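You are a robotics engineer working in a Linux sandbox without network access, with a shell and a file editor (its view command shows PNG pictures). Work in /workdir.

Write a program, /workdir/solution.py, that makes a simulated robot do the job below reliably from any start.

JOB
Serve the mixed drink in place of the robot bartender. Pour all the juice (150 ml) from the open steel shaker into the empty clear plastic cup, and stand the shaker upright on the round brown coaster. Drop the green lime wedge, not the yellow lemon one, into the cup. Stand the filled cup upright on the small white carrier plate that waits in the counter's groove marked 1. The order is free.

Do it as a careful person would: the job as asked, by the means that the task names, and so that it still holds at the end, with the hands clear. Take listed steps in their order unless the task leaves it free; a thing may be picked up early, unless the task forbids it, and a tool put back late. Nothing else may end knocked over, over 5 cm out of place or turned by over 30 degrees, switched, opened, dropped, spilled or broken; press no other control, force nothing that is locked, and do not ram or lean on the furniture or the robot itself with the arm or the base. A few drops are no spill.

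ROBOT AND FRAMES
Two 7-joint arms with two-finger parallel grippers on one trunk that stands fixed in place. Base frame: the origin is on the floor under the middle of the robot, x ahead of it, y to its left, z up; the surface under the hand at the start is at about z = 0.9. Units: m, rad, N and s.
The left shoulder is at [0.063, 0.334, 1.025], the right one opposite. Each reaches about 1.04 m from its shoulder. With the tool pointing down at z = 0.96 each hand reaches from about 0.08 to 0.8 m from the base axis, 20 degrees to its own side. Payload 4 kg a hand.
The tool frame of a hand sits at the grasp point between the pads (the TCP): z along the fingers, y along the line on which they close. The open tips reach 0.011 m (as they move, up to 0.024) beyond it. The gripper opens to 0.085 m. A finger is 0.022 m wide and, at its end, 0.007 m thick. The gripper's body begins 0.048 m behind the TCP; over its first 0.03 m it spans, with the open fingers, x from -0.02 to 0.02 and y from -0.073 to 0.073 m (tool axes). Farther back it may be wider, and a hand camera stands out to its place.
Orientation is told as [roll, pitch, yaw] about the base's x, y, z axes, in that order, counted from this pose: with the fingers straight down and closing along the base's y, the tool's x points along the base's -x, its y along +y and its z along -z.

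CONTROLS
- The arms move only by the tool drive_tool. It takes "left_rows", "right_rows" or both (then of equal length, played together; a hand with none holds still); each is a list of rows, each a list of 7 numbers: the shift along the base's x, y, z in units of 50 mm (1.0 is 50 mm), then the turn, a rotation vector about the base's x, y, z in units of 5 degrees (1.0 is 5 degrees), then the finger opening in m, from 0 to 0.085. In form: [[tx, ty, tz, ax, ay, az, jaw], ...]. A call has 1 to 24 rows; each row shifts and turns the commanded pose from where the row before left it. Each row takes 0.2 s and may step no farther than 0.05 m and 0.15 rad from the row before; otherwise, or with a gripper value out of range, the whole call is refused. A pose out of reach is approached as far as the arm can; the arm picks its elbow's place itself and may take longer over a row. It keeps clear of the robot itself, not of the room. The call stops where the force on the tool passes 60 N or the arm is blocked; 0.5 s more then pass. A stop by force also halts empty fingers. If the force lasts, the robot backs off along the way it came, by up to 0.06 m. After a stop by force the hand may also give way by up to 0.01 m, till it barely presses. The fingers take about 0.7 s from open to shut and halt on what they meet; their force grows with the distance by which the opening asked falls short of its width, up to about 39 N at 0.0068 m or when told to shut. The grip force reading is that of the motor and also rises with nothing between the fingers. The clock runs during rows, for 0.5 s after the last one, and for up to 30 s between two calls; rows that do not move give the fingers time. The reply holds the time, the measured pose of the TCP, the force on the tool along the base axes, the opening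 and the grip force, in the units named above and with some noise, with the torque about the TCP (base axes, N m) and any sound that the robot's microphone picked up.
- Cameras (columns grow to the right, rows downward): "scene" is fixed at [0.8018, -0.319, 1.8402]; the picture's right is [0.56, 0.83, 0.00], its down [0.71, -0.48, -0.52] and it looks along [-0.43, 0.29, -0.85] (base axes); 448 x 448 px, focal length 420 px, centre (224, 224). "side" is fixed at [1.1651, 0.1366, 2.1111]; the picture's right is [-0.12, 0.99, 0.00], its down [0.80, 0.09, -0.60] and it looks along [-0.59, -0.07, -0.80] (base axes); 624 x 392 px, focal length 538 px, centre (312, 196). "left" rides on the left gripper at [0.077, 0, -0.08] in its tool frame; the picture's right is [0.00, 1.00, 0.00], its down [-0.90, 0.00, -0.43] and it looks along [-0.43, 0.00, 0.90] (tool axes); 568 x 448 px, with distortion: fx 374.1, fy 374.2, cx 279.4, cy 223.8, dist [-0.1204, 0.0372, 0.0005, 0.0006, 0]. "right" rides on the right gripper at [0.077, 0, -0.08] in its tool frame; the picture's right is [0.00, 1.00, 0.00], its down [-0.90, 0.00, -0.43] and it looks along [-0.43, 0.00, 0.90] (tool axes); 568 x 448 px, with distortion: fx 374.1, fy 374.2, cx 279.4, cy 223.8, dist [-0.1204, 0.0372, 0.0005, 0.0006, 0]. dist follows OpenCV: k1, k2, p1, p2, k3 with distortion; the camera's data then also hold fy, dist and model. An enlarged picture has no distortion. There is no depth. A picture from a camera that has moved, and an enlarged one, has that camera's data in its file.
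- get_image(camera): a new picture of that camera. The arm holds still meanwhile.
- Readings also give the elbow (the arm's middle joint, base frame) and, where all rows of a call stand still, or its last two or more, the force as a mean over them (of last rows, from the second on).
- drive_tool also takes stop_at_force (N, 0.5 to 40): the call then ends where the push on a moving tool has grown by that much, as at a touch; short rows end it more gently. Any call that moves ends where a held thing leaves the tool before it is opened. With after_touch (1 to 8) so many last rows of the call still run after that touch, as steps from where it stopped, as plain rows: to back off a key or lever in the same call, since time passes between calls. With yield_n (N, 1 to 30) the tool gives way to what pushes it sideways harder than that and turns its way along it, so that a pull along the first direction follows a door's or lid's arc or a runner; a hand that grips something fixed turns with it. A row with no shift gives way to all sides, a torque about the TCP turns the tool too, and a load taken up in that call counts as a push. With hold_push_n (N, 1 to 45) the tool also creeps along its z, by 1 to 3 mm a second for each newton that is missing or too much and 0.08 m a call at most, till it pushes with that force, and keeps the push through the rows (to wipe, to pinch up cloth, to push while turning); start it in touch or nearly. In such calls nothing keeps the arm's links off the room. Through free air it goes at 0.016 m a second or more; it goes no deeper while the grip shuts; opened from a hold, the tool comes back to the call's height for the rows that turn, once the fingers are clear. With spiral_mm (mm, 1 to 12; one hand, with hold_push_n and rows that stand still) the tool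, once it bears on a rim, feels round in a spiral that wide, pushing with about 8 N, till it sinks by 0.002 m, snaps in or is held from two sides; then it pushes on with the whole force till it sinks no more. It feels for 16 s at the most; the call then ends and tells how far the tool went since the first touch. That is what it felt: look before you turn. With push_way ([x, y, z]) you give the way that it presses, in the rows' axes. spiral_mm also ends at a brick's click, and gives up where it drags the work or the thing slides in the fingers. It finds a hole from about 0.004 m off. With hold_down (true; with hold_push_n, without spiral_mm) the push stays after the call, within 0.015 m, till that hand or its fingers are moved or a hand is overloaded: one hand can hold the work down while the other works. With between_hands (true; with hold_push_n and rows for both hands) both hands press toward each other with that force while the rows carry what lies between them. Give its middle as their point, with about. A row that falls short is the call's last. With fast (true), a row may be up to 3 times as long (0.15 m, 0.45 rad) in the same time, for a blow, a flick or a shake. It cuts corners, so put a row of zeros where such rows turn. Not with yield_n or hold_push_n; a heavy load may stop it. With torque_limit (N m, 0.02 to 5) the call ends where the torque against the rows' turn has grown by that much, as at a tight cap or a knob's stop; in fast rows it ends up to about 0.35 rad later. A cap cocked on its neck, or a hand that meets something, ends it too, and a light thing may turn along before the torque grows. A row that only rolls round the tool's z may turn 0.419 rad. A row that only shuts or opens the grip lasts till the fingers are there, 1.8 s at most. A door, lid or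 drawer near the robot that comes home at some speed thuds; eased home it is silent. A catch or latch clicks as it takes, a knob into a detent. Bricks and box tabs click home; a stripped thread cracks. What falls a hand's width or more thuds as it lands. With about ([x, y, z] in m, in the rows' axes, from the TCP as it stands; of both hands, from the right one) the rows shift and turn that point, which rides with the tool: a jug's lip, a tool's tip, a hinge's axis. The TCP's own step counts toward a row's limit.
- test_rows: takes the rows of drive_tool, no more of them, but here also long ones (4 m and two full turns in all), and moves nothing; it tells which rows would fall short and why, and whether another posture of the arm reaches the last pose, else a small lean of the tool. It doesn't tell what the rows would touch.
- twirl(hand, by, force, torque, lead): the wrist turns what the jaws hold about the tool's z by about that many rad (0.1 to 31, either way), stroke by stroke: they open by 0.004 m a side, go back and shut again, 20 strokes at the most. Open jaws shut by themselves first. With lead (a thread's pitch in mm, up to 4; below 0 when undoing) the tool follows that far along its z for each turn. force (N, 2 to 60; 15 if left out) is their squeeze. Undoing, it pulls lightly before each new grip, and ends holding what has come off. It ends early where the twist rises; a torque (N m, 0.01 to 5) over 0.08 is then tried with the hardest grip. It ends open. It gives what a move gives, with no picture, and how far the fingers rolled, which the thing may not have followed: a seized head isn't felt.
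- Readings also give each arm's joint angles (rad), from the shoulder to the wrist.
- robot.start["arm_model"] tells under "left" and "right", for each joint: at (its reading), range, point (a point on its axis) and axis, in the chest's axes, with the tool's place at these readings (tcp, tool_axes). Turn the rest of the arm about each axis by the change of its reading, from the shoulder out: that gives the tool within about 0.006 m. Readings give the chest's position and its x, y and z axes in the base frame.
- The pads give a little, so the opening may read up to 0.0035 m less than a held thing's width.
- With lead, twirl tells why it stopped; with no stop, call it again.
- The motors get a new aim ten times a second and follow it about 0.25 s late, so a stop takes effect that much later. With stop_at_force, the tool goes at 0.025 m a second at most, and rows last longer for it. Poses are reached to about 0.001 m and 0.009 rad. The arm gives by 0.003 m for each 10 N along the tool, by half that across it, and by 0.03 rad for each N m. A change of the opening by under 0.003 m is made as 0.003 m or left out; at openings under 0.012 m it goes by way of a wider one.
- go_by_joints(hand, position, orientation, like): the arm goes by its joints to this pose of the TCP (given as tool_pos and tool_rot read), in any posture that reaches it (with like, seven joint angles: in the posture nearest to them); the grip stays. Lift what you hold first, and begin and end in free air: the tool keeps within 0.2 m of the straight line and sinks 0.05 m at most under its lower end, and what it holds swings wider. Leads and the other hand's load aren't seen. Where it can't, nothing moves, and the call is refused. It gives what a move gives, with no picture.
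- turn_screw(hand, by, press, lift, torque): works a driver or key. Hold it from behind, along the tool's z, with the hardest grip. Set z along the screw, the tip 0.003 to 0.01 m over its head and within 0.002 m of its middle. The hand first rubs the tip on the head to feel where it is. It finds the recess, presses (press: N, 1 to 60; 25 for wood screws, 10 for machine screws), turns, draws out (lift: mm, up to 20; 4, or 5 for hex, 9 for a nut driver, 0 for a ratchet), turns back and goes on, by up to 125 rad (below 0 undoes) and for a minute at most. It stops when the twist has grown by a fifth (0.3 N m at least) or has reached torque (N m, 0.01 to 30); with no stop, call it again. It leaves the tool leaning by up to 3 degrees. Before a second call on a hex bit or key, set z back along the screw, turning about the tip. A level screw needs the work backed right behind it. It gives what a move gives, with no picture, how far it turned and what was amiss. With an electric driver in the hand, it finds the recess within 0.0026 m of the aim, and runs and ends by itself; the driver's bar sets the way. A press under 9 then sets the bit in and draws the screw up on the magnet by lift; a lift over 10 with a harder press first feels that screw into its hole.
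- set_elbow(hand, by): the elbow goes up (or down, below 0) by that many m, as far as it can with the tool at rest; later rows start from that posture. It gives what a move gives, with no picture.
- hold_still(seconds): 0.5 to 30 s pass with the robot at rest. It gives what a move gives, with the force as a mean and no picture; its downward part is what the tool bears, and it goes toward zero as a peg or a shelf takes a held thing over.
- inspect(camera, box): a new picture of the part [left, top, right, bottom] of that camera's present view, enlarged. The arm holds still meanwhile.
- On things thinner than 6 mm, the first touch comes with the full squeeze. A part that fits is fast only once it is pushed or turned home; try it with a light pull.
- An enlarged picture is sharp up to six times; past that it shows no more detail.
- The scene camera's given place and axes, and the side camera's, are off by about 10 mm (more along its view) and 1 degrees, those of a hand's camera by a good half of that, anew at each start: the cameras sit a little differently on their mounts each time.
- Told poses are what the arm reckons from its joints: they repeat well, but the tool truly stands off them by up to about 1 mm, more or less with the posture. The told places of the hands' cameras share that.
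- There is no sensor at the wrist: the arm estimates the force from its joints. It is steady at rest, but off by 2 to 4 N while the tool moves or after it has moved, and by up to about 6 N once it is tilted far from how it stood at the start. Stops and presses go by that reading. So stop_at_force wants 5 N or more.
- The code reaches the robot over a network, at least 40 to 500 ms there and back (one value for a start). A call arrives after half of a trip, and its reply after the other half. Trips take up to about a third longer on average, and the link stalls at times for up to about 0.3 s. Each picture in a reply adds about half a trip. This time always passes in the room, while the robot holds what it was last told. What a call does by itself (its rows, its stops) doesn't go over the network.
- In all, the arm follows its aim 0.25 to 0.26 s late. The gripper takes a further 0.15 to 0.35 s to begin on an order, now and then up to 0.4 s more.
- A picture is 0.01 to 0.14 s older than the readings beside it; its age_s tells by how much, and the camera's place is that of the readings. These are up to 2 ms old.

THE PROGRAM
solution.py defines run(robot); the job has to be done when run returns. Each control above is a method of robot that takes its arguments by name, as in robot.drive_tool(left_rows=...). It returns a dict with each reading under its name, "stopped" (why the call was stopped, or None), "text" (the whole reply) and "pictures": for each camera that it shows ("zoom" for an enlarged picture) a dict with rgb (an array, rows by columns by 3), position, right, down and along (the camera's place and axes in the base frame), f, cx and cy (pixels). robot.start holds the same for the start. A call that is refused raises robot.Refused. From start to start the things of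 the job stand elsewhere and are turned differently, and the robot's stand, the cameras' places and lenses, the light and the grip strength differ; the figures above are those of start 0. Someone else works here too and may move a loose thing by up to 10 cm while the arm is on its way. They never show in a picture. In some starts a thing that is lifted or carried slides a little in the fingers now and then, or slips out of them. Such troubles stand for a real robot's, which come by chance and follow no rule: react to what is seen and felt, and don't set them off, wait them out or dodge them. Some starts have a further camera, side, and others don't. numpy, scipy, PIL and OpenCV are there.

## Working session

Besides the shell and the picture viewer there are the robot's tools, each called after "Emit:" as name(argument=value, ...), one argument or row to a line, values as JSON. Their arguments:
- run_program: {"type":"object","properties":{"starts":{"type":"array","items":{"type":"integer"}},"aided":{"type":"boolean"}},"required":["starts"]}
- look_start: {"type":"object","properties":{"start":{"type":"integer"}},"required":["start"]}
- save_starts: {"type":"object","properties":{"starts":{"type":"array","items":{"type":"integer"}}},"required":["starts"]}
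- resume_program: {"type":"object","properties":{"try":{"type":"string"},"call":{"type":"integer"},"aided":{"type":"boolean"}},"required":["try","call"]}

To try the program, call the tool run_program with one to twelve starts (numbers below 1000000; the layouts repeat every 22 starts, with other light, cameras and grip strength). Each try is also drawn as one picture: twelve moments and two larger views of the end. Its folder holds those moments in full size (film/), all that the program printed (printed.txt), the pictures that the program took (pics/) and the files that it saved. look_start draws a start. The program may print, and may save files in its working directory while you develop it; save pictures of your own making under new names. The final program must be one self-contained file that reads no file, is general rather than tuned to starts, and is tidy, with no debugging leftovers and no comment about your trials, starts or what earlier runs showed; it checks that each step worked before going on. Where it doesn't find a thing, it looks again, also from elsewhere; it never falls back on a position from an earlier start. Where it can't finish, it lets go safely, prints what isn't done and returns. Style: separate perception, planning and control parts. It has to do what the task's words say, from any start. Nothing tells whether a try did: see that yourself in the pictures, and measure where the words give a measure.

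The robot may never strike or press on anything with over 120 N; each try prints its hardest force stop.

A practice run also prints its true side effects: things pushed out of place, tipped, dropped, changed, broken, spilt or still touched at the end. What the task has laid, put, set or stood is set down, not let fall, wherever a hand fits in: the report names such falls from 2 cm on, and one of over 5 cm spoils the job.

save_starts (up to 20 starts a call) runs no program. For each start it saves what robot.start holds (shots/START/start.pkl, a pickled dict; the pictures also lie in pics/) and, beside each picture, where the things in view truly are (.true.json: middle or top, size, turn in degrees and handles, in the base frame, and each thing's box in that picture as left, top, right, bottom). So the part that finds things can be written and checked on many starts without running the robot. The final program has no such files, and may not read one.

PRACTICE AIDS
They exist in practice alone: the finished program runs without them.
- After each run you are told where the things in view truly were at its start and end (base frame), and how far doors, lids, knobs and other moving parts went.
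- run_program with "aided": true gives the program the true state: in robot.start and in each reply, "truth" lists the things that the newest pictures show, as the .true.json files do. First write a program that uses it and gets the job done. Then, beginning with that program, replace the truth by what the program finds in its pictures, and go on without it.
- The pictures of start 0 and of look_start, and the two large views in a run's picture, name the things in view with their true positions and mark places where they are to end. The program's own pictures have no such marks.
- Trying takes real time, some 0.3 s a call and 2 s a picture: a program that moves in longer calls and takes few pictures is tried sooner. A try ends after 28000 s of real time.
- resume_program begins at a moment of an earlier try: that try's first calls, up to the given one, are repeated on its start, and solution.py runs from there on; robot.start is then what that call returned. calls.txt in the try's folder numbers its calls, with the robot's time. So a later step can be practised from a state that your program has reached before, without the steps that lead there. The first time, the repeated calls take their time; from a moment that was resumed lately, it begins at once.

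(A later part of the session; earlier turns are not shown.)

```bash
cd /workdir; cat src/p2_planning.py src/p3_control.py
```

```text
# ======================================================================================================
# Planning
# ======================================================================================================

Route = namedtuple("Route", "legs cost note", defaults=(0.0, None))
Plan = namedtuple("Plan", "legs cost note joints")


class ArmModel:
    """Kinematics of one arm, for many postures at once."""

    def __init__(self, model, chest):
        self.rest = np.array(model["at"])
        self.low, self.high = np.array(model["range"]).T
        self.points = carried(chest, model["point"])
        self.axes = unit(np.array(model["axis"]) @ chest[:3, :3].T)
        self.tool = chest @ frame(Rotation.from_matrix(np.array(model["tool_axes"]).T).as_matrix(), model["tcp"])
        self.shoulder = self.points[1]

    def forward(self, joints):
        """Tool poses, joint points and joint axes for rows of joint angles."""
        link = np.tile(np.eye(4), (len(joints), 1, 1))
        points, axes = [], []
        for point, axis, angles in zip(self.points, self.axes, (joints - self.rest).T):
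            points.append(link[:, :3, :3] @ point + link[:, :3, 3])
            axes.append(link[:, :3, :3] @ axis)
            link = link @ turn(axis, angles)
            link[:, :3, 3] = points[-1] - link[:, :3, :3] @ point
        return link @ self.tool, np.stack(points, 1), np.stack(axes, 1)

    def step(self, joints, goals):
        """Follow the tool to nearby poses with the least joint motion, as the arm itself does."""
        for _ in range(3):
            tool, points, axes = self.forward(joints)
            error = np.hstack([goals[:, :3, 3] - tool[:, :3, 3], 0.3 * turn_between(tool, goals)])
            rates = np.concatenate([np.cross(axes, tool[:, None, :3, 3] - points), 0.3 * axes], 2)
            normal = rates.transpose(0, 2, 1) @ rates + 1e-4 * np.eye(6)
            joints = joints + (rates @ np.linalg.solve(normal, error[..., None]))[..., 0]
        return joints, points, length(error)


def hand_balls(jaw):
    """Balls (x, y, z, radius) that cover the gripper, its camera and the wrist, in the tool frame."""
    balls = [(0.08, 0, -0.101, 0.022), (-0.04, 0, -0.095, 0.018), (-0.04, 0, -0.113, 0.018), (0, 0, -0.07, 0.025)]
    balls += [(0, 0, z, 0.043) for z in np.arange(-0.125, -WRIST, -0.04)]
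    for side in (-1, 1):
        balls += [(0, side * (jaw / 2 + 0.004), 0.012, 0.012), (0, side * (jaw / 2 + 0.012), -0.025, 0.02),
                  (0, side * 0.05, -0.065, 0.023), (0.063, side * 0.028, -0.155, 0.024)]
    return np.array(balls)


def load_balls(name, hold):
    """Balls that cover a held thing, in the tool frame."""
    if name not in VESSELS:
        return np.c_[carried(hold, [(x, 0, 0.012) for x in (-0.018, 0, 0.018)]), np.full(3, 0.012)]
    vessel, ring = VESSELS[name], heading(np.arange(8) * 45 * DEG)
    points = [ring * (np.interp(z, [0, vessel.height], [vessel.foot, vessel.rim]) - 0.008) + z * Z
              for z in np.linspace(0.012, vessel.height - 0.012, 4)]
    if name == "shaker":
        points += [carried(LID, ring * LID_RADIUS), carried(CLIP, [CLIP_LENGTH * Z])]
    points = carried(hold, np.vstack(points))
    return np.c_[points, np.full(len(points), 0.012)]


def arm_solids(model, joints):
    """Cylinders that cover an arm at rest."""
    (tool,), (points,), _ = model.forward(np.array([joints]))
    tip, palm, flange = carried(tool, [FINGERTIP * Z, -0.05 * Z, -0.17 * Z])
    return [Cylinder(points[1], points[3], 0.07), Cylinder(points[3], points[5], 0.07),
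            Cylinder(points[5] - 0.05 * tool[:3, 2], tip, 0.06), Cylinder(flange, palm, 0.1)]


def gap(points, obstacles):
    """The distance of points from the nearest obstacle."""
    nearest = np.full(points.shape[:-1], 1.0)
    for start, end, radius in obstacles:
        offset = points - (start + end) / 2
        along = offset @ unit(end - start)
        out = np.sqrt(np.maximum(np.einsum("...i,...i", offset, offset) - along ** 2, 0)) - radius
        over = np.abs(along) - length(end - start) / 2
        distance = np.hypot(np.maximum(out, 0), np.maximum(over, 0)) + np.minimum(np.maximum(out, over), 0)
        nearest = np.minimum(nearest, distance)
    return nearest


def feasible(model, joints, routes, balls, obstacles, target):
    """Plans for the routes that the arm can follow within its joint limits and clear of the obstacles.

    The target is what the route leads to: it counts as an obstacle on the first leg alone.
    """
    if not routes:
        return []
    paths = [np.concatenate(route.legs) for route in routes]
    sizes, first_legs = np.array([(len(path), len(route.legs[0])) for path, route in zip(paths, routes)]).T
    radii = np.r_[balls[:, 3], np.full(8, 0.052)]
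    postures, history = np.tile(joints, (len(paths), 1)), []
    travel, slack, room = np.zeros(len(paths)), np.ones(len(paths)), np.ones(len(paths))
    strain, alive = np.zeros(len(paths)), np.ones(len(paths), bool)
    for index in range(sizes.max()):
        going = np.flatnonzero(alive & (sizes > index))
        if not len(going):
            break
        goals = np.array([paths[k][index] for k in going])
        reached, points, miss = model.step(postures[going], goals)
        links = [points[:, a] + share * (points[:, a + 2] - points[:, a])
                 for a, shares in ((1, (0.5, 0.75, 1)), (3, (0.2, 0.4, 0.6, 0.8, 1))) for share in shares]
        centres = np.concatenate([carried(goals, balls[:, :3]), np.stack(links, 1)], 1)
        over_counter = centres[..., 2] - COUNTER_Z + np.where(radii > 0.015, 0, 0.04)
        from_target = gap(centres, target) + (index >= first_legs[going, None])
        room[going] = (np.minimum.reduce([gap(centres, obstacles), over_counter, from_target]) - radii).min(1)
        slack[going] = np.minimum(reached - model.low, model.high - reached).min(1)
        if index == 0:
            least_slack, least_room = min(0.02, slack[0] - 0.02), min(0.006, room[0] - 0.003)
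        jump = np.abs(reached - postures[going]).max(1)
        alive[going] = (miss < 0.002) & (jump < 0.6) & (slack[going] > least_slack) & (room[going] > least_room)
        tight = np.maximum(1 - slack[going] / 0.25, 0) ** 2 + np.maximum(1 - room[going] / 0.04, 0) ** 2
        strain[going] = np.maximum(strain[going], min(index / 5, 1) * tight + np.maximum(jump - 0.3, 0))
        travel[going] += jump
        postures[going] = reached
        history.append(postures.copy())
    costs, history = np.array([route.cost for route in routes]) + 2 * strain + 0.1 * travel, np.array(history)
    return ranked(Plan(routes[k].legs, costs[k], routes[k].note, history[np.cumsum([*map(len, routes[k].legs)]) - 1, k])
                  for k in np.flatnonzero(alive))


def ranked(plans):
    return sorted(plans, key=lambda plan: plan.cost)


def after(stance, plan, leg=-1, **changes):
    """The stance at the end of one leg of a plan."""
    return stance._replace(pose=plan.legs[leg][-1], joints=plan.joints[leg], **changes)


def yaw_and_lean(pose):
    """Split a tool's orientation into a turn about the vertical and a lean (a level rotation vector) after it."""
    lean = unit(np.cross(-Z, pose[:3, 2])) * np.arccos(np.clip(-pose[2, 2], -1, 1))
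    return bearing(Rotation.from_rotvec(-lean).apply(-pose[:3, 0])), lean


def glide(start, goal, laps=0, rise=0.0, swerve=0.0, loaded=False):
    """Tool poses from start to goal, arching up by rise and aside by swerve, with so many extra whole turns.

    A loaded hand's lean turns with it, which keeps a vessel upright; an empty hand's lean changes directly.
    """
    (yaw0, lean0), (yaw1, lean1) = yaw_and_lean(start), yaw_and_lean(goal)
    yaw1 = yaw0 + wrapped(yaw1 - yaw0) + 2 * np.pi * laps
    way = goal[:3, 3] - start[:3, 3]
    extent = max((length(way) + 2 * rise + abs(swerve)) / 0.025, (abs(yaw1 - yaw0) + length(lean1 - lean0)) / 0.12)
    time = np.linspace(0, 1, int(extent) + 3)
    share = eased(time)[:, None]
    yaws = yaw0 + eased(time) * (yaw1 - yaw0)
    if loaded:
        lean0, lean1 = turn(Z, yaws - yaw0)[:, :3, :3] @ lean0, turn(Z, yaws - yaw1)[:, :3, :3] @ lean1
    poses = frame(Rotation.from_rotvec(lean0 + share * (lean1 - lean0)).as_matrix()) @ turn(Z, yaws) @ FINGERS_DOWN
    swing = WRIST * (poses[:, :3, 2] - start[:3, 2] - share * (goal[:3, 2] - start[:3, 2])) * (1, 1, 0)
    arch = np.sin(np.pi * time)[:, None] * rise * Z + np.sin(np.pi * share) * swerve * unit(np.cross(Z, way))
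    poses[:, :3, 3] = start[:3, 3] + share * way + swing + arch
    return poses


def line(start, goal, steps=None):
    """Tool poses on the straight way from start to goal."""
    way, twist = goal[:3, 3] - start[:3, 3], turn_between(start, goal)
    share = np.linspace(0, 1, (steps or int(max(length(way) / 0.02, length(twist) / 0.1)) + 1) + 1)
    return frame(turn(twist, share)[:, :3, :3] @ start[:3, :3], start[:3, 3] + share[:, None] * way)


def raised(pose, height):
    return shift(height * Z) @ pose


def wall_grip(vessel, angle, facing, lean, depth):
    """The tool's pose in a vessel's frame for a pinch of its wall, leaning along the wall toward the camera."""
    on_wall = turn(Z, angle) @ shift([vessel.wall, 0, vessel.height - depth]) @ turn(Y, vessel.taper)
    return on_wall @ turn(Z, facing * 90 * DEG) @ FINGERS_DOWN @ turn(Y, -lean)


def over_cup(tool, hold, cup):
    """The tool's pose, shifted so that the lowest point of the tilted shaker's rim hangs just over the cup."""
    shaker = tool @ hold
    axis, tilt = shaker[:3, 2], tilt_of(shaker) / DEG
    lip = shaker[:3, 3] + SHAKER.height * axis + SHAKER.rim * unit(axis[2] * axis - Z)
    behind = np.interp(tilt, [60, 90, 110], [0.017, 0.014, 0.005]) * unit(axis * (1, 1, 0))
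    above = (CUP.height + np.interp(tilt, [55, 75], [0.045, 0.025])) * Z
    return shift(cup[:3, 3] + above - behind - lip) @ tool


def viewing_pose(target, distance, azimuth, elevation, roll):
    """The tool's pose that shows a target in the hand's picture above the fingers."""
    eye = shift(target) @ turn(Z, azimuth) @ turn(Y, 90 * DEG - elevation) @ shift(distance * Z)
    return eye @ turn(Z, roll) @ FINGERS_DOWN @ turn(Y, 18 * DEG) @ shift(-HAND_CAMERA)


Stance = namedtuple("Stance", "hand pose joints jaw load hold")
Grasp = namedtuple("Grasp", "grip standoff cost spout", defaults=(None,))
POURING_TILTS = np.array([55, 68, 77, 86, 95, 108]) * DEG
OPENING = {"shaker": 0.032, "cup": 0.03, "lime": 0.048}
LIFT = 0.045


def grasps_of(name):
    """Ways to take a thing: the tool's pose in the thing's frame, and a pose to look and close in from."""
    if name == "shaker":
        sides = ((254 * DEG, 1, 97 * DEG, 0.0), (106 * DEG, -1, 266 * DEG, 0.3))
        grips = [(wall_grip(SHAKER, angle, facing, lean * DEG, 0.018), cost + lean / 7, spout)
                 for (angle, facing, spout, cost), lean in product(sides, (0, 7, 15, 25))]
        return [Grasp(grip, grip @ shift([0.02, 0, -0.1]) @ turn(Y, -8 * DEG), cost, spout)
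                for grip, cost, spout in grips]
    if name == "cup":
        grips = [(wall_grip(CUP, angle * DEG, facing, lean * DEG, 0.002), lean / 10)
                 for angle, facing, lean in product(range(0, 360, 30), (1, -1), (0, 20))]
        return [Grasp(grip, grip @ shift([-0.01, 0, -0.085]), cost) for grip, cost in grips]
    slants = [(pitch, roll, 0, 0) for pitch, roll in product((0, -15, 15, -30, 30), (0, -10, 10))]
    slants += [(0, 0, yaw, along) for yaw, along in product((0, -20, 20), (0, -0.011, 0.011)) if yaw or along]
    grips = [(shift([along, 0, 0.012]) @ turn(Z, (end + yaw) * DEG) @ FINGERS_DOWN @ turn(Y, pitch * DEG)
              @ turn(X, roll * DEG) @ shift(-(0.0145 + 0.0001 * abs(pitch) + 0.0003 * abs(roll)) * Z),
              abs(pitch) / 25 + abs(roll) / 10 + abs(yaw) / 20 + abs(along) / 0.008)
             for end, (pitch, roll, yaw, along) in product((0, 180), slants)]
    return [Grasp(grip, raised(grip, 0.085), cost) for grip, cost in grips]


def closing_in(pose, grasp):
    """Tool poses from a grasp's standoff to its grip, the last part along the fingers."""
    before = pose @ grasp.grip @ shift(-0.05 * Z)
    return np.concatenate([line(pose @ grasp.standoff, before), line(before, pose @ grasp.grip)[1:]])


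class Planner:
    """Chooses grasps, viewpoints and ways among the things on the counter."""

    def __init__(self, start):
        chest = frame(np.array(start["chest axes"]).T, start["chest position"])
        self.models = {hand: ArmModel(start["arm_model"][hand], chest) for hand in HANDS}
        self.trunk = [Cylinder(model.shoulder - 0.3 * Z, model.shoulder + 0.05 * Z, 0.06)
                      for model in self.models.values()]
        self.trunk.append(Cylinder(*carried(chest, [(-0.07, 0, -0.3), (-0.07, 0, 1)]), 0.06))

    def solids_of(self, stance):
        """Cylinders that cover an arm and what it holds."""
        load = solids(stance.load, stance.pose @ stance.hold) if stance.load else []
        return arm_solids(self.models[stance.hand], stance.joints) + load

    def within_reach(self, hand, pose):
        return 0.25 < length(carried(pose, [-WRIST * Z])[0] - self.models[hand].shoulder) < 0.725

    def reach(self, stance, goals, obstacles, target=()):
        """Plans, best first, that each lead to the beginning of one of the goal routes and on along it."""
        balls = hand_balls(stance.jaw)
        if stance.load:
            balls = np.vstack([balls, load_balls(stance.load, stance.hold)])
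        yaw, plans = yaw_and_lean(stance.pose)[0], []
        for detours in (grid((0, 0.07, 0.15), [0]), grid((0.03, 0.1, 0.22), (-0.22, -0.11, 0.11, 0.22))):
            routes = []
            for goal, laps, (rise, swerve) in product(goals, (-1, 0, 1), detours):
                first = goal.legs[0][0]
                twist = wrapped(yaw_and_lean(first)[0] - yaw) + 2 * np.pi * laps
                if abs(stance.joints[6] - SIDE[stance.hand] * twist) < 4.8:
                    way = glide(stance.pose, first, laps, rise, swerve, stance.load in VESSELS)
                    exposure = 4 * (rise + abs(swerve)) if stance.load else 0
                    routes.append(Route([way, *goal.legs], goal.cost + exposure, goal.note))
            plans = ranked(plans + feasible(self.models[stance.hand], stance.joints, routes, balls,
                                            obstacles + self.trunk, target))
            if plans and plans[0].cost < min(goal.cost for goal in goals) + 2:
                break
        return ranked({id(plan.legs[1]): plan for plan in reversed(plans)}.values())

    def withdraw(self, stance, obstacles):
        """Short straight ways for an empty hand, away from what is close to it."""
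        model = self.models[stance.hand]
        across = unit(np.cross(stance.pose[:3, 3] - model.shoulder, Z))
        routes = []
        for angle, rise, lean in product(np.arange(12) * 30 * DEG, (0.05, 0.02), (0, 8, 16)):
            goal = frame(turn(across, lean * DEG)[:3, :3] @ stance.pose[:3, :3],
                         stance.pose[:3, 3] + 0.04 * heading(angle) + rise * Z)
            routes.append(Route([line(stance.pose, goal, 5)]))
        return feasible(model, stance.joints, routes, hand_balls(stance.jaw), obstacles + self.trunk, ())

    def rest(self, stance, obstacles):
        """To the arm's own side, out of the way of the other arm and of the cameras."""
        side = SIDE[stance.hand]
        if stance.load:
            poses = [shift([0.42, side * y, 1.02]) @ turn(Z, yaw) @ inverse(stance.hold)
                     for y, yaw in product((0.66, 0.76), np.arange(12) * 30 * DEG)]
        else:
            poses = [shift([x, side * y, 1.24]) @ turn(heading((90 + side * 45) * DEG), -lean * DEG)
                     @ turn(Z, side * yaw * DEG) @ FINGERS_DOWN
                     for (x, y), lean, yaw in product(((0.3, 0.66), (0.18, 0.7)), (10, 25), (110, 160, 210))]
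        return self.reach(stance, [Route([pose[None]]) for pose in poses], obstacles)

    def look(self, stance, points, distances, elevations, obstacles, screens=(), shunned=()):
        """To where the hand's camera sees the points past the screens, turned otherwise than in shunned poses."""
        goals = []
        for distance, azimuth, elevation in product(distances, np.arange(12) * 30 * DEG, elevations):
            for roll in (180, 90, 0, 270) if elevation < 85 else (180,):
                pose = viewing_pose(points.mean(0), distance, azimuth, elevation * DEG, roll * DEG)
                if self.within_reach(stance.hand, pose):
                    rays = points + np.linspace(0.03, 1, 30)[:, None, None] * (carried(pose, [HAND_CAMERA]) - points)
                    hidden = (gap(rays, screens).min(0) < 0).mean()
                    alike = sum(max(0, 1 - length(turn_between(pose, other)) / 2.2) for other in shunned)
                    goals.append(Route([pose[None]], 8 * hidden + 4 * alike))
        return self.reach(stance, ranked(goals)[:80], obstacles)

    def take(self, stance, name, pose, grasps, obstacles):
        """To the standoff of one of the grasps, in to its grip and up again."""
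        goals = [Route([closing_in(pose, grasp), line(pose @ grasp.grip, raised(pose @ grasp.grip, LIFT))],
                       grasp.cost, grasp) for grasp in grasps if self.within_reach(stance.hand, pose @ grasp.grip)]
        return self.reach(stance._replace(jaw=OPENING[name]), goals, obstacles, solids(name, pose))

    def put(self, stance, spots, obstacles):
        """With a load to where the camera sees one of the spots past it, then over the spot and down."""
        aside = np.sign(stance.hold[1, 3]) * {"shaker": 0.15, "cup": 0.04, "lime": 0}[stance.load]
        goals = []
        for spot, yaw, share in product(spots, np.arange(18) * 20 * DEG, (1, 0)):
            down = shift(spot) @ turn(Z, yaw) @ inverse(stance.hold)
            over = raised(down, 0.035)
            standoff = shift(0.025 * Z + share * np.array([-0.045, aside]) @ unit(down[:3, :2].T * (1, 1, 0))) @ over
            if self.within_reach(stance.hand, down):
                goals.append(Route([line(standoff, over), line(over, down)], 1.5 * (1 - share), (spot, yaw)))
        return self.reach(stance, goals, obstacles)

    def drop(self, stance, cup, obstacles):
        """With the lime to above the cup, and down into its mouth."""
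        across = unit(np.cross(cup[:3, 3] - self.models[stance.hand].shoulder, Z))
        goals = []
        for yaw, lean in product(np.arange(12) * 30 * DEG, (0, 12, 24)):
            inside = (shift(cup[:3, 3] + (CUP.height - 0.013 + 0.0005 * lean) * Z) @ turn(across, lean * DEG)
                      @ turn(Z, yaw) @ FINGERS_DOWN @ shift(-0.015 * Z))
            over = raised(inside, 0.05)
            goals.append(Route([line(raised(over @ shift(-0.025 * X), 0.025), over), line(over, inside)], lean / 15))
        return self.reach(stance, goals, obstacles, solids("cup", cup))

    def pour(self, stance, cup, spout, obstacles):
        """With the shaker to above the cup, leaning but short of pouring, then down and through the tilts."""
        goals = []
        for direction in np.arange(36) * 10 * DEG:
            stages = [np.array([over_cup(turn(Z, direction) @ tilt @ turn(Z, -spout) @ inverse(stance.hold),
                                         stance.hold, cup) for tilt in turn(Y, np.linspace(first, last, 4))])
                      for first, last in zip(POURING_TILTS, POURING_TILTS[1:])]
            if self.within_reach(stance.hand, stages[0][0]) and self.within_reach(stance.hand, stages[-1][-1]):
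                goals.append(Route([line(raised(stages[0][0], 0.07), stages[0][0]), *stages]))
        return self.reach(stance, goals, obstacles, solids("cup", cup))

# ======================================================================================================
# Control
# ======================================================================================================

Pace = namedtuple("Pace", "shift turn")
BRISK, STEADY, GENTLE = Pace(0.045, 0.14), Pace(0.03, 0.1), Pace(0.012, 0.04)
ROWS_PER_CALL = 24


class Trouble(Exception):
    """A step did not work out."""


class Body:
    """The robot's arms and cameras, with their newest readings."""

    def __init__(self, robot):
        self.robot = robot
        self.readings = dict(robot.start)
        self.jaw = {hand: JAW_OPEN for hand in HANDS}
        self.aim = {hand: self.pose(hand) for hand in HANDS}

    def call(self, control, **arguments):
        try:
            reply = getattr(self.robot, control)(**arguments)
        except self.robot.Refused as refusal:
            raise Trouble(f"{control} was refused: {refusal}") from refusal
        self.readings.update(reply)
        return reply

    def pose(self, hand):
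        rotation = Rotation.from_euler("xyz", self.readings[f"{hand}_tool_rot"]).as_matrix()
        return frame(rotation, self.readings[f"{hand}_tool_pos"]) @ FINGERS_DOWN

    def joints(self, hand):
        return np.array(self.readings[f"{hand}_joint angles"])

    def width(self, hand):
        return self.readings[f"{hand}_width"]

    def squeeze(self, hand):
        return self.readings[f"{hand}_gripper_force"]

    def holds(self, hand):
        """Whether something keeps the fingers from closing."""
        return self.width(hand) > 0.0022 and self.squeeze(hand) > 1.5

    def wait(self, seconds):
        self.call("hold_still", seconds=seconds)

    def rows(self, hand, poses):
        """The argument that leads a tool through poses, one a row."""
        before = np.concatenate([[self.aim[hand]], poses[:-1]])
        rows = np.c_[(poses[:, :3, 3] - before[:, :3, 3]) / 0.05, turn_between(before, poses) / (5 * DEG),
                     np.full(len(poses), self.jaw[hand])]
        return {f"{hand}_rows": rows.tolist()}

    def manages(self, hand, path):
        """Whether the robot's own test finds that the arm can follow a path."""
        poses = path[np.unique(np.linspace(1, len(path) - 1, ROWS_PER_CALL).round().astype(int))]
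        return not self.call("test_rows", **self.rows(hand, poses)).get(f"{hand} hand would fall short")

    def play(self, hand, poses, **options):
        """Drive through poses in one call. Tells why it was stopped, if it was."""
        stopped = self.call("drive_tool", **self.rows(hand, poses), **options)["stopped"]
        pose = self.pose(hand)
        if length(pose[:3, 3] - poses[-1, :3, 3]) > 0.012 or length(turn_between(pose, poses[-1])) > 4 * DEG:
            stopped = stopped or "it fell short"
        self.aim[hand] = pose if stopped else poses[-1]
        return stopped

    def follow(self, hand, path, pace):
        """Drive along a path, easing in and out of each call, and make sure that the tool gets there."""
        shifts, twists = np.diff(path[:, :3, 3], axis=0), turn_between(path[:-1], path[1:])
        clock = np.r_[0, np.cumsum(np.maximum(length(shifts) / pace.shift, length(twists) / pace.turn) + 1e-6)]
        calls = int(np.ceil((clock[-1] + 3) / (ROWS_PER_CALL - 3)))
        rows = int(np.ceil(min(clock[-1] / calls + 3, 4 * clock[-1])))
        speeds = np.minimum(np.minimum(np.arange(1, rows + 1), np.arange(rows, 0, -1)), 4)
        for call in range(calls):
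            spots = np.interp(clock[-1] * (call + np.cumsum(speeds) / speeds.sum()) / calls, clock, range(len(path)))
            index = np.minimum(spots.astype(int), len(path) - 2)
            part = (spots - index)[:, None]
            poses = frame(Rotation.from_rotvec(part * twists[index]).as_matrix() @ path[index, :3, :3],
                          path[index, :3, 3] + part * shifts[index])
            stopped = self.play(hand, poses)
            if stopped:
                raise Trouble(f"the {hand} arm was stopped: {stopped}")

    def move(self, hand, goal, pace=GENTLE):
        self.follow(hand, line(self.aim[hand], goal), pace)

    def feel(self, hand, goal, force, step=0.0025):
        """Creep toward a pose until the tool meets that much resistance. Tells whether it did."""
        start = self.aim[hand]
        rows = min(int(length(goal[:3, 3] - start[:3, 3]) / step) + 1, ROWS_PER_CALL)
        return bool(self.play(hand, line(start, goal, rows)[1:], stop_at_force=force))

    def grip(self, hand, opening):
        self.jaw[hand] = float(np.clip(opening, 0, JAW_OPEN))
        self.play(hand, self.aim[hand][None])

    def picture(self, camera):
        return self.call("get_image", camera=camera)["pictures"][camera]
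```

```bash
cd /workdir; cat src/p4_job.py dev/overlay.py
```

```text
# ======================================================================================================
# The job
# ======================================================================================================

Load = namedtuple("Load", "name grasp hold origin")
SURVEYS = [{"left": [(0.45, 0.12), (0.48, 0.42)], "right": [(0.45, -0.06), (0.42, -0.28)]},
           {"left": [(0.66, 0.42), (0.64, 0.16), (0.3, 0.2), (0.3, 0.48)],
            "right": [(0.64, -0.1), (0.3, -0.04), (0.34, -0.3)]}]
VIEWING = {"shaker": (0.15, 0.32), "cup": (0.05, 0.28), "coaster": (0.01, 0.27), "plate": (0.02, 0.27), "lime": (0.02, 0.27)}
STANDS = {"shaker": ("coaster", COASTER_HEIGHT), "cup": ("plate", 0.0)}
POURING_PACES = [Pace(0.01, rate) for rate in (0.02, 0.008, 0.006, 0.007, 0.016)]
UNMOVED, CENTRED = 0.016, 0.009


class Bartender:
    """Does the steps of the job, each with its checks."""

    def __init__(self, robot):
        self.body, self.planner, self.scene = Body(robot), Planner(robot.start), Scene()
        self.places = self.scene.places
        self.fixed_cameras = [camera for camera in ("scene", "side") if camera in robot.start["pictures"]]
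        self.mountings = dict.fromkeys([*HANDS, *self.fixed_cameras], (None, 0.7))
        self.loads = {}
        self.resting = set()
        self.poured = False

    # ---- Moving about

    def stance(self, hand):
        body, load = self.body, self.loads.get(hand)
        return Stance(hand, body.aim[hand], body.joints(hand), body.width(hand), load and load.name, load and load.hold)

    def things(self, *but):
        return [solid for name, pose in self.places.items() if name not in but for solid in solids(name, pose)]

    def obstacles(self, hand, *but):
        return self.things(*but) + self.planner.solids_of(self.stance(OTHER[hand]))

    def travel(self, hand, plans):
        """Go along the first leg of the best plan that the arm manages, and tell which it was, if any."""
        for plan in plans[:10]:
            if self.body.manages(hand, np.concatenate(plan.legs)):
                self.resting.discard(hand)
                self.body.follow(hand, plan.legs[0], STEADY if hand in self.loads else BRISK)
                return plan
        return None

    def rest(self, hand):
        if hand not in self.resting and self.travel(hand, self.planner.rest(self.stance(hand), self.obstacles(hand))):
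            self.resting.add(hand)

    # ---- Looking

    def view(self, camera):
        """A new view, less what the robot and its loads cover. It also tells how that hand's load sits."""
        body, picture = self.body, self.body.picture(camera)
        screens = [solid for hand in HANDS if hand != camera for solid in self.planner.solids_of(self.stance(hand))]
        if camera not in HANDS:
            return View(picture).past(screens)
        tool, load = body.pose(camera), self.loads.get(camera)
        if self.mountings[camera][1] < 1.1 and body.width(camera) > JAW_OPEN - 0.001:
            self.mountings[camera] = highest([self.mountings[camera], mounting_of(View(picture), tool)])
        mounting = self.mountings[camera][0]
        view = View(picture, np.eye(4) if mounting is None else mounting)
        if load and load.name == "lime" and not shows_held_lime(view, tool):
            raise Trouble("the lime is not between the fingers")
        view = view.past(screens + finger_solids(tool, body.width(camera)))
        if load and load.name in VESSELS:
            hold, quality = hold_of(view, load.name, tool, load.grasp.grip, load.hold)
            if quality > 0.35:
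                load = self.loads[camera] = load._replace(hold=hold)
        return view.past(solids(load.name, tool @ load.hold)) if load else view

    def look(self, hand):
        """Bring the scene up to date from where the hand is. Tells which things were seen."""
        return self.scene.track(self.view(hand))

    def survey(self, *wanted):
        """Look over the counter from more and more places, until the wanted things are found."""
        for spots in SURVEYS:
            if all(map(self.scene.knows, wanted)):
                return
            views = []
            for hand in HANDS:
                self.rest(OTHER[hand])
                for spot in spots[hand] * (hand not in self.loads):
                    self.body.jaw[hand] = JAW_OPEN
                    if self.travel(hand, self.planner.look(self.stance(hand), np.array([(*spot, COUNTER_Z)]), [0.46],
                                                           [90, 78, 66], self.obstacles(hand))):
                        views.append(self.view(hand))
            self.rest("right")
            for group in filter(None, (views, [self.view(camera) for camera in self.fixed_cameras])):
                self.scene.search(group)
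            for view in views:
                self.scene.track(view)
        if not all(map(self.scene.knows, wanted)):
            raise Trouble("not found: " + ", ".join(name for name in wanted if not self.scene.knows(name)))

    def examine(self, hand, name, looks=1):
        """Look at a thing from near, until so many views from different sides agree. Gives the last of them."""
        shunned, agreeing = [], 0
        for _ in range(looks + 4):
            self.survey(name)
            self.rest(OTHER[hand])
            (height, distance), before = VIEWING[name], self.places[name]
            plans = self.planner.look(self.stance(hand), carried(before, ring(0.04, height, 6)[:, 0]), [distance], [58, 72],
                                      self.obstacles(hand), self.obstacles(hand, name, *WEDGES), shunned)
            if not self.travel(hand, plans):
                break
            shunned.append(self.body.aim[hand])
            view = self.view(hand)
            if name in self.scene.track(view):
                agreeing = agreeing + 1 if change(before, self.places[name]) < UNMOVED else 0
            elif len(shunned) > 1:
                self.scene.doubt(name)
            if agreeing == looks:
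                return view
        raise Trouble(f"the {hand} hand gets no good look at the {name}")

    def close_in(self, hand, name, planning, looking=None):
        """Go to where a plan closes in on a thing and look again; start over if something has moved meanwhile.

        Gives the plan, and the small shift by which the last look corrects it.
        """
        confirmed = False
        for _ in range(6):
            before, load = dict(self.places), self.loads.get(hand)
            self.rest(OTHER[hand])
            plan = self.travel(hand, planning())
            if not plan:
                raise Trouble(f"the {hand} arm has no clear way to the {name}")
            seen = self.look(hand) | (looking(plan) if looking else set())
            if name not in seen and not confirmed:
                self.scene.doubt(name)
                self.survey(name)
                confirmed = change(before[name], self.places[name]) < UNMOVED
            elif all(change(pose, self.places[thing]) < UNMOVED for thing, pose in before.items()):
                if not load or change(load.hold, self.loads[hand].hold) < UNMOVED:
                    return plan, shift(self.places[name][:3, 3] - before[name][:3, 3])
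            if name == "shaker":
                self.examine(hand, name)
        raise Trouble(f"the {name} does not stay in its place")

    # ---- Taking and putting

    def pick(self, hand, name, planning):
        body = self.body
        body.jaw[hand] = OPENING[name]
        grasp = self.close_in(hand, name, planning)[0].note
        origin = self.places[name]
        grip = origin @ grasp.grip
        body.move(hand, grip @ shift(-0.05 * Z))
        if body.feel(hand, grip, 12, step=0.004):
            self.back_off(hand)
            raise Trouble(f"the fingers met something on their way to the {name}")
        for opening in (0.017, 0.0135, 0.01) if name == "lime" else (0.0,):
            body.grip(hand, opening)
            if body.squeeze(hand) > 3:
                break
        if not body.holds(hand) or body.width(hand) > (0.034 if name == "lime" else 0.012):
            self.back_off(hand)
            raise Trouble(f"the fingers did not close on the {name}")
        self.loads[hand] = Load(name, grasp, inverse(grasp.grip), origin)
        self.scene.remove(name)
        body.move(hand, raised(grip, LIFT))
        self.view(hand)
        if not body.holds(hand):
            raise Trouble(f"the {name} did not come along")

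    def set_down(self, hand, spot, yaw):
        """From above a spot, lower the load upright until it stands, correct it if it stands amiss, and let go."""
        body, goal = self.body, shift(spot) @ turn(Z, yaw)
        body.move(hand, raised(goal, 0.035) @ inverse(self.loads[hand].hold), STEADY)
        for _ in range(4):
            self.view(hand)
            down = goal @ inverse(self.loads[hand].hold)
            body.move(hand, raised(down, 0.02))
            touched = body.feel(hand, raised(down, -0.01), 6)
            self.view(hand)
            stands = body.pose(hand) @ self.loads[hand].hold
            landed = touched and stands[2, 3] < goal[2, 3] + 0.006
            if landed and apart(stands, goal) < 0.005 and tilt_of(stands) < 4 * DEG:
                break
        if not landed:
            body.move(hand, raised(body.aim[hand], LIFT))
            raise Trouble(f"the {self.loads[hand].name} does not come to stand")
        self.scene.expect(self.loads.pop(hand).name, goal)
        self.back_off(hand)

    def back_off(self, hand):
        """Open the fingers and draw them off what is between them."""
        body = self.body
        body.grip(hand, max(body.jaw[hand], body.width(hand) + 0.012, 0.028))
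        body.move(hand, body.aim[hand] @ shift(-0.052 * Z))
        self.travel(hand, self.planner.withdraw(self.stance(hand), self.obstacles(hand)))

    def spot_for(self, name):
        base, height = STANDS[name]
        return self.places[base][:3, 3] + height * Z

    def plan_taking(self, hand, name):
        """Plans to take a thing, ranked by how well the grasp also serves for what follows."""
        planner, stance, things = self.planner, self.stance(hand), self.things(name)
        plans = []
        for take in planner.take(stance, name, self.places[name], grasps_of(name), things):
            if len(plans) > 2 and ranked(plans)[0].cost < take.cost + 1.5 or len(plans) > 5:
                break
            loaded, cost = after(stance, take, jaw=0.02 if name == "lime" else 0.006, load=name, hold=inverse(take.note.grip)), take.cost
            if name == "shaker" and not self.poured:
                pours = planner.pour(loaded, self.places["cup"], take.note.spout, self.things(name, "cup"))
                if not pours:
                    continue
                loaded, cost = after(loaded, pours[0], 0), cost + pours[0].cost
            if name == "lime":
                endings = planner.drop(loaded, self.places["cup"], self.things(name, "cup"))
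            else:
                endings = planner.put(loaded, [self.spot_for(name)], things)
            if endings:
                plans.append(take._replace(cost=cost + endings[0].cost))
        return ranked(plans)

    def take(self, name, *others):
        """Examine a thing and those that it is meant for, and take it with a hand that can. Tells which hand."""
        self.survey(name, *others)
        middle = np.mean([self.places[thing][1, 3] for thing in (name, *others)])
        for hand in HANDS if middle > 0 else HANDS[::-1]:
            if self.plan_taking(hand, name):
                for thing in (*others, name)[:1 if name == "lime" else 3]:
                    self.examine(hand, thing, 2 if thing in ("shaker", "plate") else 1)
                self.pick(hand, name, lambda: self.plan_taking(hand, name))
                return hand
        raise Trouble(f"neither hand can take the {name} from where it is")

    def let_go(self):
        """After trouble: set down what is still held, where it came from or on another free spot."""
        for hand, load in list(self.loads.items()):
            if not self.body.holds(hand):
                self.scene.expect(self.loads.pop(hand).name, load.origin)
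                self.scene.doubt(load.name)
                self.back_off(hand)
                continue
            free = [spot for spot in grid((0.4, 0.5, 0.6), (-0.1, 0.05, 0.2, 0.35), [COUNTER_Z])
                    if all(length(spot - pose[:3, 3]) > 0.12 for pose in self.places.values())]
            self.rest(OTHER[hand])
            for spots in ([load.origin[:3, 3]], free):
                plan = self.travel(hand, self.planner.put(self.stance(hand), spots, self.obstacles(hand)))
                if plan:
                    self.set_down(hand, *plan.note)
                    break

    # ---- The steps

    def lime_is_in(self):
        return apart(self.places["lime"], self.places["cup"]) < 0.03

    def add_lime(self):
        body = self.body
        self.survey("lime", "cup", "shaker")
        if not self.lime_is_in():
            hand = self.take("lime", "cup")
            over_shaker = [rod(self.places["shaker"], 0, 0.3, SHAKER.rim)]
            plan, correction = self.close_in(hand, "cup", lambda: self.planner.drop(
                self.stance(hand), self.places["cup"], self.obstacles(hand, "cup") + over_shaker))
            way_in = correction @ np.concatenate(plan.legs[1:])
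            body.follow(hand, way_in, GENTLE)
            body.grip(hand, body.width(hand) + 0.014)
            self.scene.expect(self.loads.pop(hand).name, raised(self.places["cup"], 0.008))
            body.follow(hand, way_in[::-1], GENTLE)
            if "lime" not in self.look(hand) and not self.poured:  # Under juice it cannot be seen.
                self.examine(hand, "lime")
            if not self.lime_is_in():
                raise Trouble("the lime lies beside the cup")
        self.scene.remove("lime")

    def watch_cup(self, hand, plan):
        """Bring the hand that is free to where it sees the cup and stays clear of the pouring arm."""
        pouring, shunned = self.stance(OTHER[hand]), []
        swept = [solid for leg in range(1, len(plan.legs)) for solid in self.planner.solids_of(after(pouring, plan, leg))]
        for _ in range(2):
            plans = self.planner.look(self.stance(hand), carried(self.places["cup"], CORES["cup"][::5, 0]), [0.3, 0.42],
                                      [32, 44], self.obstacles(hand) + swept, self.obstacles(hand, "cup"), shunned)
            if self.travel(hand, plans) and "cup" in self.look(hand):
                return {"cup"}
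            shunned.append(self.body.aim[hand])
        return set()

    def pour(self):
        body, hand = self.body, self.take("shaker", "cup", "coaster")
        plan, _ = self.close_in(hand, "cup", lambda: self.planner.pour(
            self.stance(hand), self.places["cup"], self.loads[hand].grasp.spout, self.obstacles(hand, "cup")),
            lambda chosen: self.watch_cup(OTHER[hand], chosen))
        way = [body.aim[hand]]
        try:
            for stage, pace in zip([plan.legs[1][-2:], *plan.legs[2:]], [GENTLE, *POURING_PACES]):
                poses = [over_cup(pose, self.loads[hand].hold, self.places["cup"]) for pose in stage[1:]]
                body.follow(hand, np.array([way[-1], *poses]), pace)
                way += poses
                self.view(hand)
            body.wait(3)
            drained = tilt_of(body.pose(hand) @ self.loads[hand].hold) > 97 * DEG
        finally:
            body.follow(hand, np.array([body.aim[hand], *way[::-1]]), Pace(0.02, 0.07))
        if not drained:
            raise Trouble("the shaker was not tilted far enough to drain")
        self.poured = any(shows_juice(self.view(camera), self.places["cup"]) for camera in (OTHER[hand], *self.fixed_cameras))
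        self.poured = self.poured or shows_juice(self.examine(OTHER[hand], "cup"), self.places["cup"])
        if not self.poured:
            raise Trouble("no juice shows in the cup")

    def stand(self, name):
        """Stand a vessel on what is meant for it, and see that it stands upright in the middle."""
        base = STANDS[name][0]
        if not self.poured:
            raise Trouble("the juice is not poured yet")
        hand = next(iter(self.loads), None) or self.take(name, base)
        plan, _ = self.close_in(hand, base, lambda: self.planner.put(self.stance(hand), [self.spot_for(name)],
                                                                     self.obstacles(hand)))
        self.set_down(hand, self.spot_for(name), plan.note[1])
        self.examine(hand, name)
        if apart(self.places[name], self.places[base]) > CENTRED:
            raise Trouble(f"the {name} stands off the middle of the {base}")


def attempt(action):
    """Do something. Tells the trouble that stopped it, if any."""
    try:
        action()
    except Trouble as trouble:
        return trouble
    return None


def run(robot):
    bartender = Bartender(robot)
    steps = {"drop the lime into the cup": bartender.add_lime,
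             "pour the juice": bartender.pour,
             "stand the shaker on the coaster": lambda: bartender.stand("shaker"),
             "stand the cup on the carrier plate": lambda: bartender.stand("cup")}
    troubles = dict.fromkeys(steps, "not begun")
    # A step that fails twice waits for the next round, by when the other steps may have made room for it.
    for _, step, _ in product(range(3), steps, range(2)):
        if troubles[step]:
            troubles[step] = attempt(steps[step])
            if troubles[step]:
                attempt(bartender.let_go)
                if bartender.loads:
                    break
    for hand in HANDS:
        attempt(lambda: bartender.rest(hand))
    for step, trouble in troubles.items():
        if trouble:
            print(f"Not done: {step} ({trouble}).")


import pickle,time,inspect as _insp,traceback
np.set_printoptions(precision=3,suppress=True,linewidth=200)
NAMES={'shaker':'left steel shaker','cup':'clear plastic cup','coaster':'coaster','lime':'lime wedge','lemon':'lemon wedge','plate':'first lane plate'}
TRUTH={}; LOG=[]; OUT=open('out.txt','w'); N=[0]; B=[None]
def say(*a):
    print(N[0],*a,file=OUT,flush=True)
    if str(a[0]).isupper(): print(N[0],*a)
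def where(): return '/'.join(f.function for f in _insp.stack()[2:9] if f.function in vars(Bartender) and f.function not in('view','look','travel'))
def true_pose(n,T=TRUTH):
    t=T[NAMES[n]]
    if n=='plate': return shift(t['top'])@turn(Z,-0.13)
    P=shift([*t['centre'][:2],t['foot_top_z'][0]])@turn(Z,(0 if n in('cup','coaster') else t['yaw']+(90 if n=='shaker' else 0))*DEG)
    return P@shift(-0.006*X) if n=='shaker' else P
def wrap(cls,name):
    def deco(f):
        old=getattr(cls,name); setattr(cls,name,lambda s,*a,**k:f(old,s,*a,**k))
    return deco
@wrap(Body,'call')
def _(old,s,c,**a):
    N[0]+=1; r=old(s,c,**a)
    if c=='get_image':
      for t in r.get('truth') or []:
        o=TRUTH.get(t['name']); n=[k for k in NAMES if NAMES[k]==t['name']]
        if o and n and 'centre' in t and n[0] in B[0].places and length(np.subtract(o['centre'],t['centre']))>0.006 and abs(o['centre'][2]-t['centre'][2])<0.002: say('MOVED',n[0],o['centre'],t['centre'],o['yaw'],t['yaw'])
        TRUTH[t['name']]=t
    if r['stopped']: say('stop' if 'as much as was asked' in r['stopped'] else 'STOP',r['stopped'][:70])
    if r.get('heard'): say('HEARD',r['heard'])
    if c=='test_rows' and ('would fall' in r['text'] or N[0]<2): say('test',where(),r['text'][:260])
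    if c=='drive_tool' and 'short' in r['text']: say('SHORT',[l for l in r['text'].split('\n') if 'short' in l])
    return r
@wrap(Bartender,'view')
def _(old,s,camera):
    try: return old(s,camera)
    finally:
        R=s.body.readings
        LOG.append(dict(camera=camera,picture=R['pictures'][camera],truth=dict(TRUTH),fresh=[t['name'] for t in R.get('truth',[])],tag=where(),n=N[0],places=dict(s.places),mounting=s.mountings.get(camera),grips={h:l.grasp.grip for h,l in s.loads.items()},stances={h:tuple(s.stance(h)._replace(pose=s.body.pose(h))) for h in HANDS}))
        if camera in s.loads and s.loads[camera].name!='lime':
            l=s.loads[camera]; n=l.name; P=s.body.pose(camera); W=P@l.hold; d=l.hold@l.grasp.grip; x=''
            if NAMES[n] in LOG[-1]['fresh']:
                t=TRUTH[NAMES[n]]; c=carried(W,[{'shaker':(0.006,0,0.082),'cup':(0,0,0.0465)}[n]])[0]; x=f"err {np.round(1000*(t['centre']-c)@P[:3,:3])} true tilt {t['tilt']}"
            say('held',n,'slide',round(d[2,3]*1e3),'swing',round(turn_between(np.eye(4),d)[1]/DEG),'tilt',round(tilt_of(W)/DEG),x,s.body.width(camera))
@wrap(Bartender,'travel')
def _(old,s,hand,plans):
    say('travel',hand,where(),len(plans),[round(float(p.cost),1) for p in plans[:2]]); p=old(s,hand,plans)
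    if not p: say('NOWAY',hand,where())
    return p
@wrap(Scene,'note')
def _(old,s,n,sg):
    b=s.places.get(n); old(s,n,sg); P=s.places[n]; x=''
    if NAMES[n] in TRUTH: T=true_pose(n); x=f'err {np.round(1000*(P-T)[:2,3],1)} {round(wrapped(bearing(P[:3,0])-bearing(T[:3,0]))/DEG)}'
    say('JUMP' if b is not None and change(b,P)>UNMOVED else 'note',n,P[:3,3],round(bearing(P[:3,0])/DEG),round(sg.spread*1e3,1),len(s.sightings[n]),x)
@wrap(Scene,'doubt')
def _(old,s,n): say('DOUBT',n,where()); old(s,n)
@wrap(Bartender,'__init__')
def _(old,s,robot): old(s,robot); B[0]=s
_attempt=attempt
def attempt(a):
    t=_attempt(a)
    if t: say('TROUBLE',t)
    return t
_run=run
def run(robot):
    TRUTH.update({t['name']:t for t in robot.start.get('truth',[])}); t0=time.time()
    try: _run(robot)
    finally: pickle.dump(LOG,open('log.pkl','wb')); say('real',round(time.time()-t0),'cpu',round(time.process_time()))
```

```bash
cd /workdir; cat runs/015_start17/out.txt | cut -c1-170
```

```text
0 travel right rest/survey/add_lime 12 [0.2, 0.3]
1 test rest/survey every row is in reach
2 travel left survey/add_lime 42 [0.1, 0.1]
5 travel left survey/add_lime 42 [0.1, 0.1]
8 travel left rest/survey/add_lime 12 [0.0, 0.0]
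10 travel right survey/add_lime 32 [0.1, 0.1]
13 travel right survey/add_lime 46 [0.0, 0.0]
16 travel right rest/survey/add_lime 12 [0.1, 0.1]
20 note shaker [0.248 0.152 0.9  ] 102 1.4 1 err [-0.3  0.1] 0
20 note coaster [0.609 0.306 0.9  ] 0 3.6 1 err [ 5.7 -2.4] 0
20 note plate [ 0.411 -0.318  0.886] -7 2.4 1 err [0.3 0.8] 0
20 note lime [0.615 0.006 0.9  ] 26 7.7 1 err [-5.7 -0.5] -180
20 note lemon [0.493 0.096 0.9  ] 86 6.9 1 err [-3.5 -4.1] 176
20 note cup [ 0.251 -0.081  0.9  ] 0 1.8 1 err [0.  0.1] 0
20 note shaker [0.248 0.152 0.9  ] 102 1.4 2 err [-0.3  0.1] 0
20 note coaster [0.605 0.304 0.9  ] 0 4.0 2 err [ 1.8 -3.7] 0
20 note lime [0.614 0.005 0.9  ] 24 7.8 2 err [-7.5 -0.9] 178
20 note lemon [0.492 0.097 0.9  ] 88 5.6 2 err [-4.5 -3.3] 178
20 note cup [ 0.25  -0.081  0.9  ] 0 2.4 2 err [-0.8 -0.4] 0
20 note coaster [0.606 0.305 0.9  ] 0 3.6 3 err [ 3.2 -3.2] 0
20 note lime [0.614 0.005 0.9  ] 25 7.7 3 err [-6.9 -0.7] 179
20 note lemon [0.493 0.096 0.9  ] 88 6.9 3 err [-4.2 -3.5] 178
20 note cup [ 0.251 -0.081  0.9  ] 0 1.8 3 err [-0.5 -0.2] 0
20 note plate [ 0.411 -0.318  0.886] -7 2.4 2 err [0.3 0.8] 0
20 travel right examine/take/add_lime 44 [0.1, 0.1]
23 note lemon [0.492 0.096 0.9  ] 85 7.5 4 err [-4.7 -4.3] 175
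23 note cup [ 0.251 -0.081  0.9  ] 0 1.3 4 err [-0.3  0. ] 0
23 travel right close_in/pick/take/add_lime 3 [0.5, 1.1]
26 note lime [0.623 0.008 0.9  ] 27 2.1 4 err [1.9 1.8] -179
26 note lemon [0.496 0.098 0.9  ] 91 4.0 4 err [-1.4 -2.4] -179
30 STOP stopped in row 7 (right hand): the held thing left the tool; the comma
30 TROUBLE the right arm was stopped: stopped in row 7 (right hand): the held thing left the tool; the commanded pose is now the measured one
30 DOUBT lime let_go
32 travel right back_off/let_go 56 [0.0, 0.0]
34 travel right rest/survey/add_lime 12 [0.2, 0.2]
36 travel left survey/add_lime 37 [0.1, 0.1]
39 travel left survey/add_lime 40 [0.0, 0.0]
42 travel left rest/survey/add_lime 12 [0.0, 0.0]
44 travel right survey/add_lime 35 [0.1, 0.1]
47 travel right survey/add_lime 45 [0.0, 0.0]
50 travel right rest/survey/add_lime 11 [0.1, 0.1]
54 JUMP lime [0.619 0.005 0.9  ] 8 7.3 1 err [-2.8 -3.4] -178
54 note shaker [0.249 0.153 0.9  ] 102 1.9 3 err [0.3 0.8] 0
54 note coaster [0.607 0.307 0.9  ] 0 3.0 4 err [ 4.4 -1.4] 0
54 note lime [0.62  0.009 0.9  ] 3 8.0 2 err [-2.   0.9] 177
54 note lemon [0.497 0.1   0.9  ] 92 5.6 4 err [ 0.1 -0. ] -178
54 note coaster [0.606 0.308 0.9  ] 0 3.1 4 err [3.4 0.2] 0
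54 note plate [ 0.412 -0.318  0.886] -7 2.3 3 err [0.7 0.8] 0
54 note lime [0.62  0.007 0.9  ] 5 7.3 3 err [-2.3 -0.6] 179
54 note cup [ 0.251 -0.081  0.9  ] 0 2.2 4 err [-0.1 -0.1] 0
54 note plate [ 0.412 -0.319  0.886] -7 2.5 4 err [0.8 0.4] 0
54 travel right examine/take/add_lime 41 [0.1, 0.1]
57 note cup [ 0.251 -0.081  0.9  ] 0 1.3 4 err [0.3 0.3] 0
57 travel right close_in/pick/take/add_lime 3 [0.5, 0.6]
60 note lime [0.618 0.007 0.9  ] 5 2.2 4 err [-4.  -0.6] 179
65 travel right close_in/add_lime 35 [0.1, 0.1]
68 note cup [ 0.251 -0.081  0.9  ] 0 0.9 4 err [ 0.2 -0.3] 0
72 note lime [ 0.252 -0.094  0.908] 3 2.5 2 err [0.7 4.8] -180
72 note cup [ 0.251 -0.082  0.9  ] 0 0.9 4 err [0.7 0.7] 0
72 travel right rest/examine/take/pour 12 [0.1, 0.1]
75 travel left examine/take/pour 28 [0.4, 0.5]
78 note cup [ 0.251 -0.082  0.9  ] 0 1.4 4 err [0.8 0.7] 0
78 travel left examine/take/pour 55 [0.1, 0.1]
81 note coaster [0.606 0.31  0.9  ] 0 1.5 4 err [3.1 2.4] 0
81 travel left examine/take/pour 27 [0.1, 0.1]
84 note shaker [0.249 0.153 0.9  ] 102 1.8 4 err [0.9 1.1] 0
84 travel left examine/take/pour 21 [0.3, 0.7]
88 note shaker [0.249 0.154 0.9  ] 102 1.9 4 err [0.7 1.4] 0
88 travel left close_in/pick/take/pour 3 [1.2, 2.2]
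92 note shaker [0.25  0.154 0.9  ] 102 1.3 4 err [1.7 2. ] 0
97 held shaker slide 0 swing -1 tilt 1 err [1. 3. 4.] true tilt 1 0.0047
97 travel left close_in/pour 7 [0.2, 0.2]
100 held shaker slide 0 swing 0 tilt 55 err [1. 1. 3.] true tilt 56 0.0047
100 travel right watch_cup/close_in/pour 13 [0.1, 0.1]
105 held shaker slide 1 swing 0 tilt 55 err [1. 1. 2.] true tilt 56 0.0047
107 held shaker slide 0 swing 0 tilt 68 err [1. 1. 2.] true tilt 68 0.0047
110 held shaker slide 0 swing 0 tilt 77 err [1. 1. 2.] true tilt 77 0.0047
113 held shaker slide 0 swing 0 tilt 86 err [1. 1. 3.] true tilt 86 0.0047
116 held shaker slide 1 swing 0 tilt 95 err [1. 2. 1.] true tilt 95 0.0047
118 held shaker slide -1 swing 0 tilt 108 err [1. 1. 4.] true tilt 108 0.0047
121 travel right rest/close_in/stand 12 [0.1, 0.1]
123 travel left close_in/stand 23 [0.3, 0.3]
127 held shaker slide 5 swing 1 tilt 1 err [ 1.  1. -4.] true tilt 1 0.0047
127 note coaster [0.604 0.31  0.9  ] 0 1.6 4 err [1.  1.6] 0
129 held shaker slide 4 swing 0 tilt 1 err [ 1.  1. -1.] true tilt 1 0.0047
131 stop stopped in row 13 (left hand): the force on the tool changed by as muc
132 held shaker slide 4 swing 0 tilt 1 err [ 1.  1. -1.] true tilt 1 0.0047
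134 travel left back_off/set_down/stand 51 [0.1, 0.1]
136 travel left examine/stand 31 [0.1, 0.1]
139 note shaker [0.603 0.313 0.906] -61 1.7 2 err [-1.7  1.4] 0
139 travel left rest/examine/take/stand 12 [0.2, 0.2]
141 travel right examine/take/stand 67 [0.1, 0.1]
144 note plate [ 0.412 -0.319  0.886] -7 1.5 4 err [0.5 0.1] 0
144 travel right examine/take/stand 65 [0.1, 0.2]
147 note plate [ 0.412 -0.32   0.886] -7 1.6 4 err [ 1.  -0.7] 0
147 travel right examine/take/stand 45 [0.0, 0.1]
150 note cup [ 0.251 -0.083  0.9  ] 0 1.6 4 err [0.8 0.2] 0
150 travel right close_in/pick/take/stand 3 [0.4, 0.4]
153 note cup [ 0.251 -0.083  0.9  ] 0 1.2 4 err [ 0.8 -0. ] 0
158 held cup slide 3 swing 1 tilt 1 err [-1.  0. -2.] true tilt 3 0.0065
158 travel right close_in/stand 34 [0.3, 0.3]
161 held cup slide 3 swing 3 tilt 2 err [-2. -0.  1.] true tilt 2 0.0061
161 note plate [ 0.412 -0.32   0.886] -7 1.1 4 err [ 1.2 -0.7] 0
163 held cup slide 2 swing 2 tilt 0 err [-1.  0.  1.] true tilt 1 0.0061
165 stop stopped in row 11 (right hand): the force on the tool changed by as mu
166 held cup slide 3 swing 2 tilt 0 err [-0.  1.  1.] true tilt 1 0.0061
168 travel right back_off/set_down/stand 72 [0.0, 0.0]
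170 travel right examine/stand 63 [0.0, 0.0]
173 JUMP cup [ 0.414 -0.32   0.886] -7 1.3 2 err [0.7 0. ] -7
173 travel right examine/stand 58 [0.2, 0.2]
177 note cup [ 0.414 -0.32   0.886] -4 1.6 3 err [ 0.6 -0.3] -4
177 travel right rest 12 [0.3, 0.3]
179 real 450 cpu 30
```

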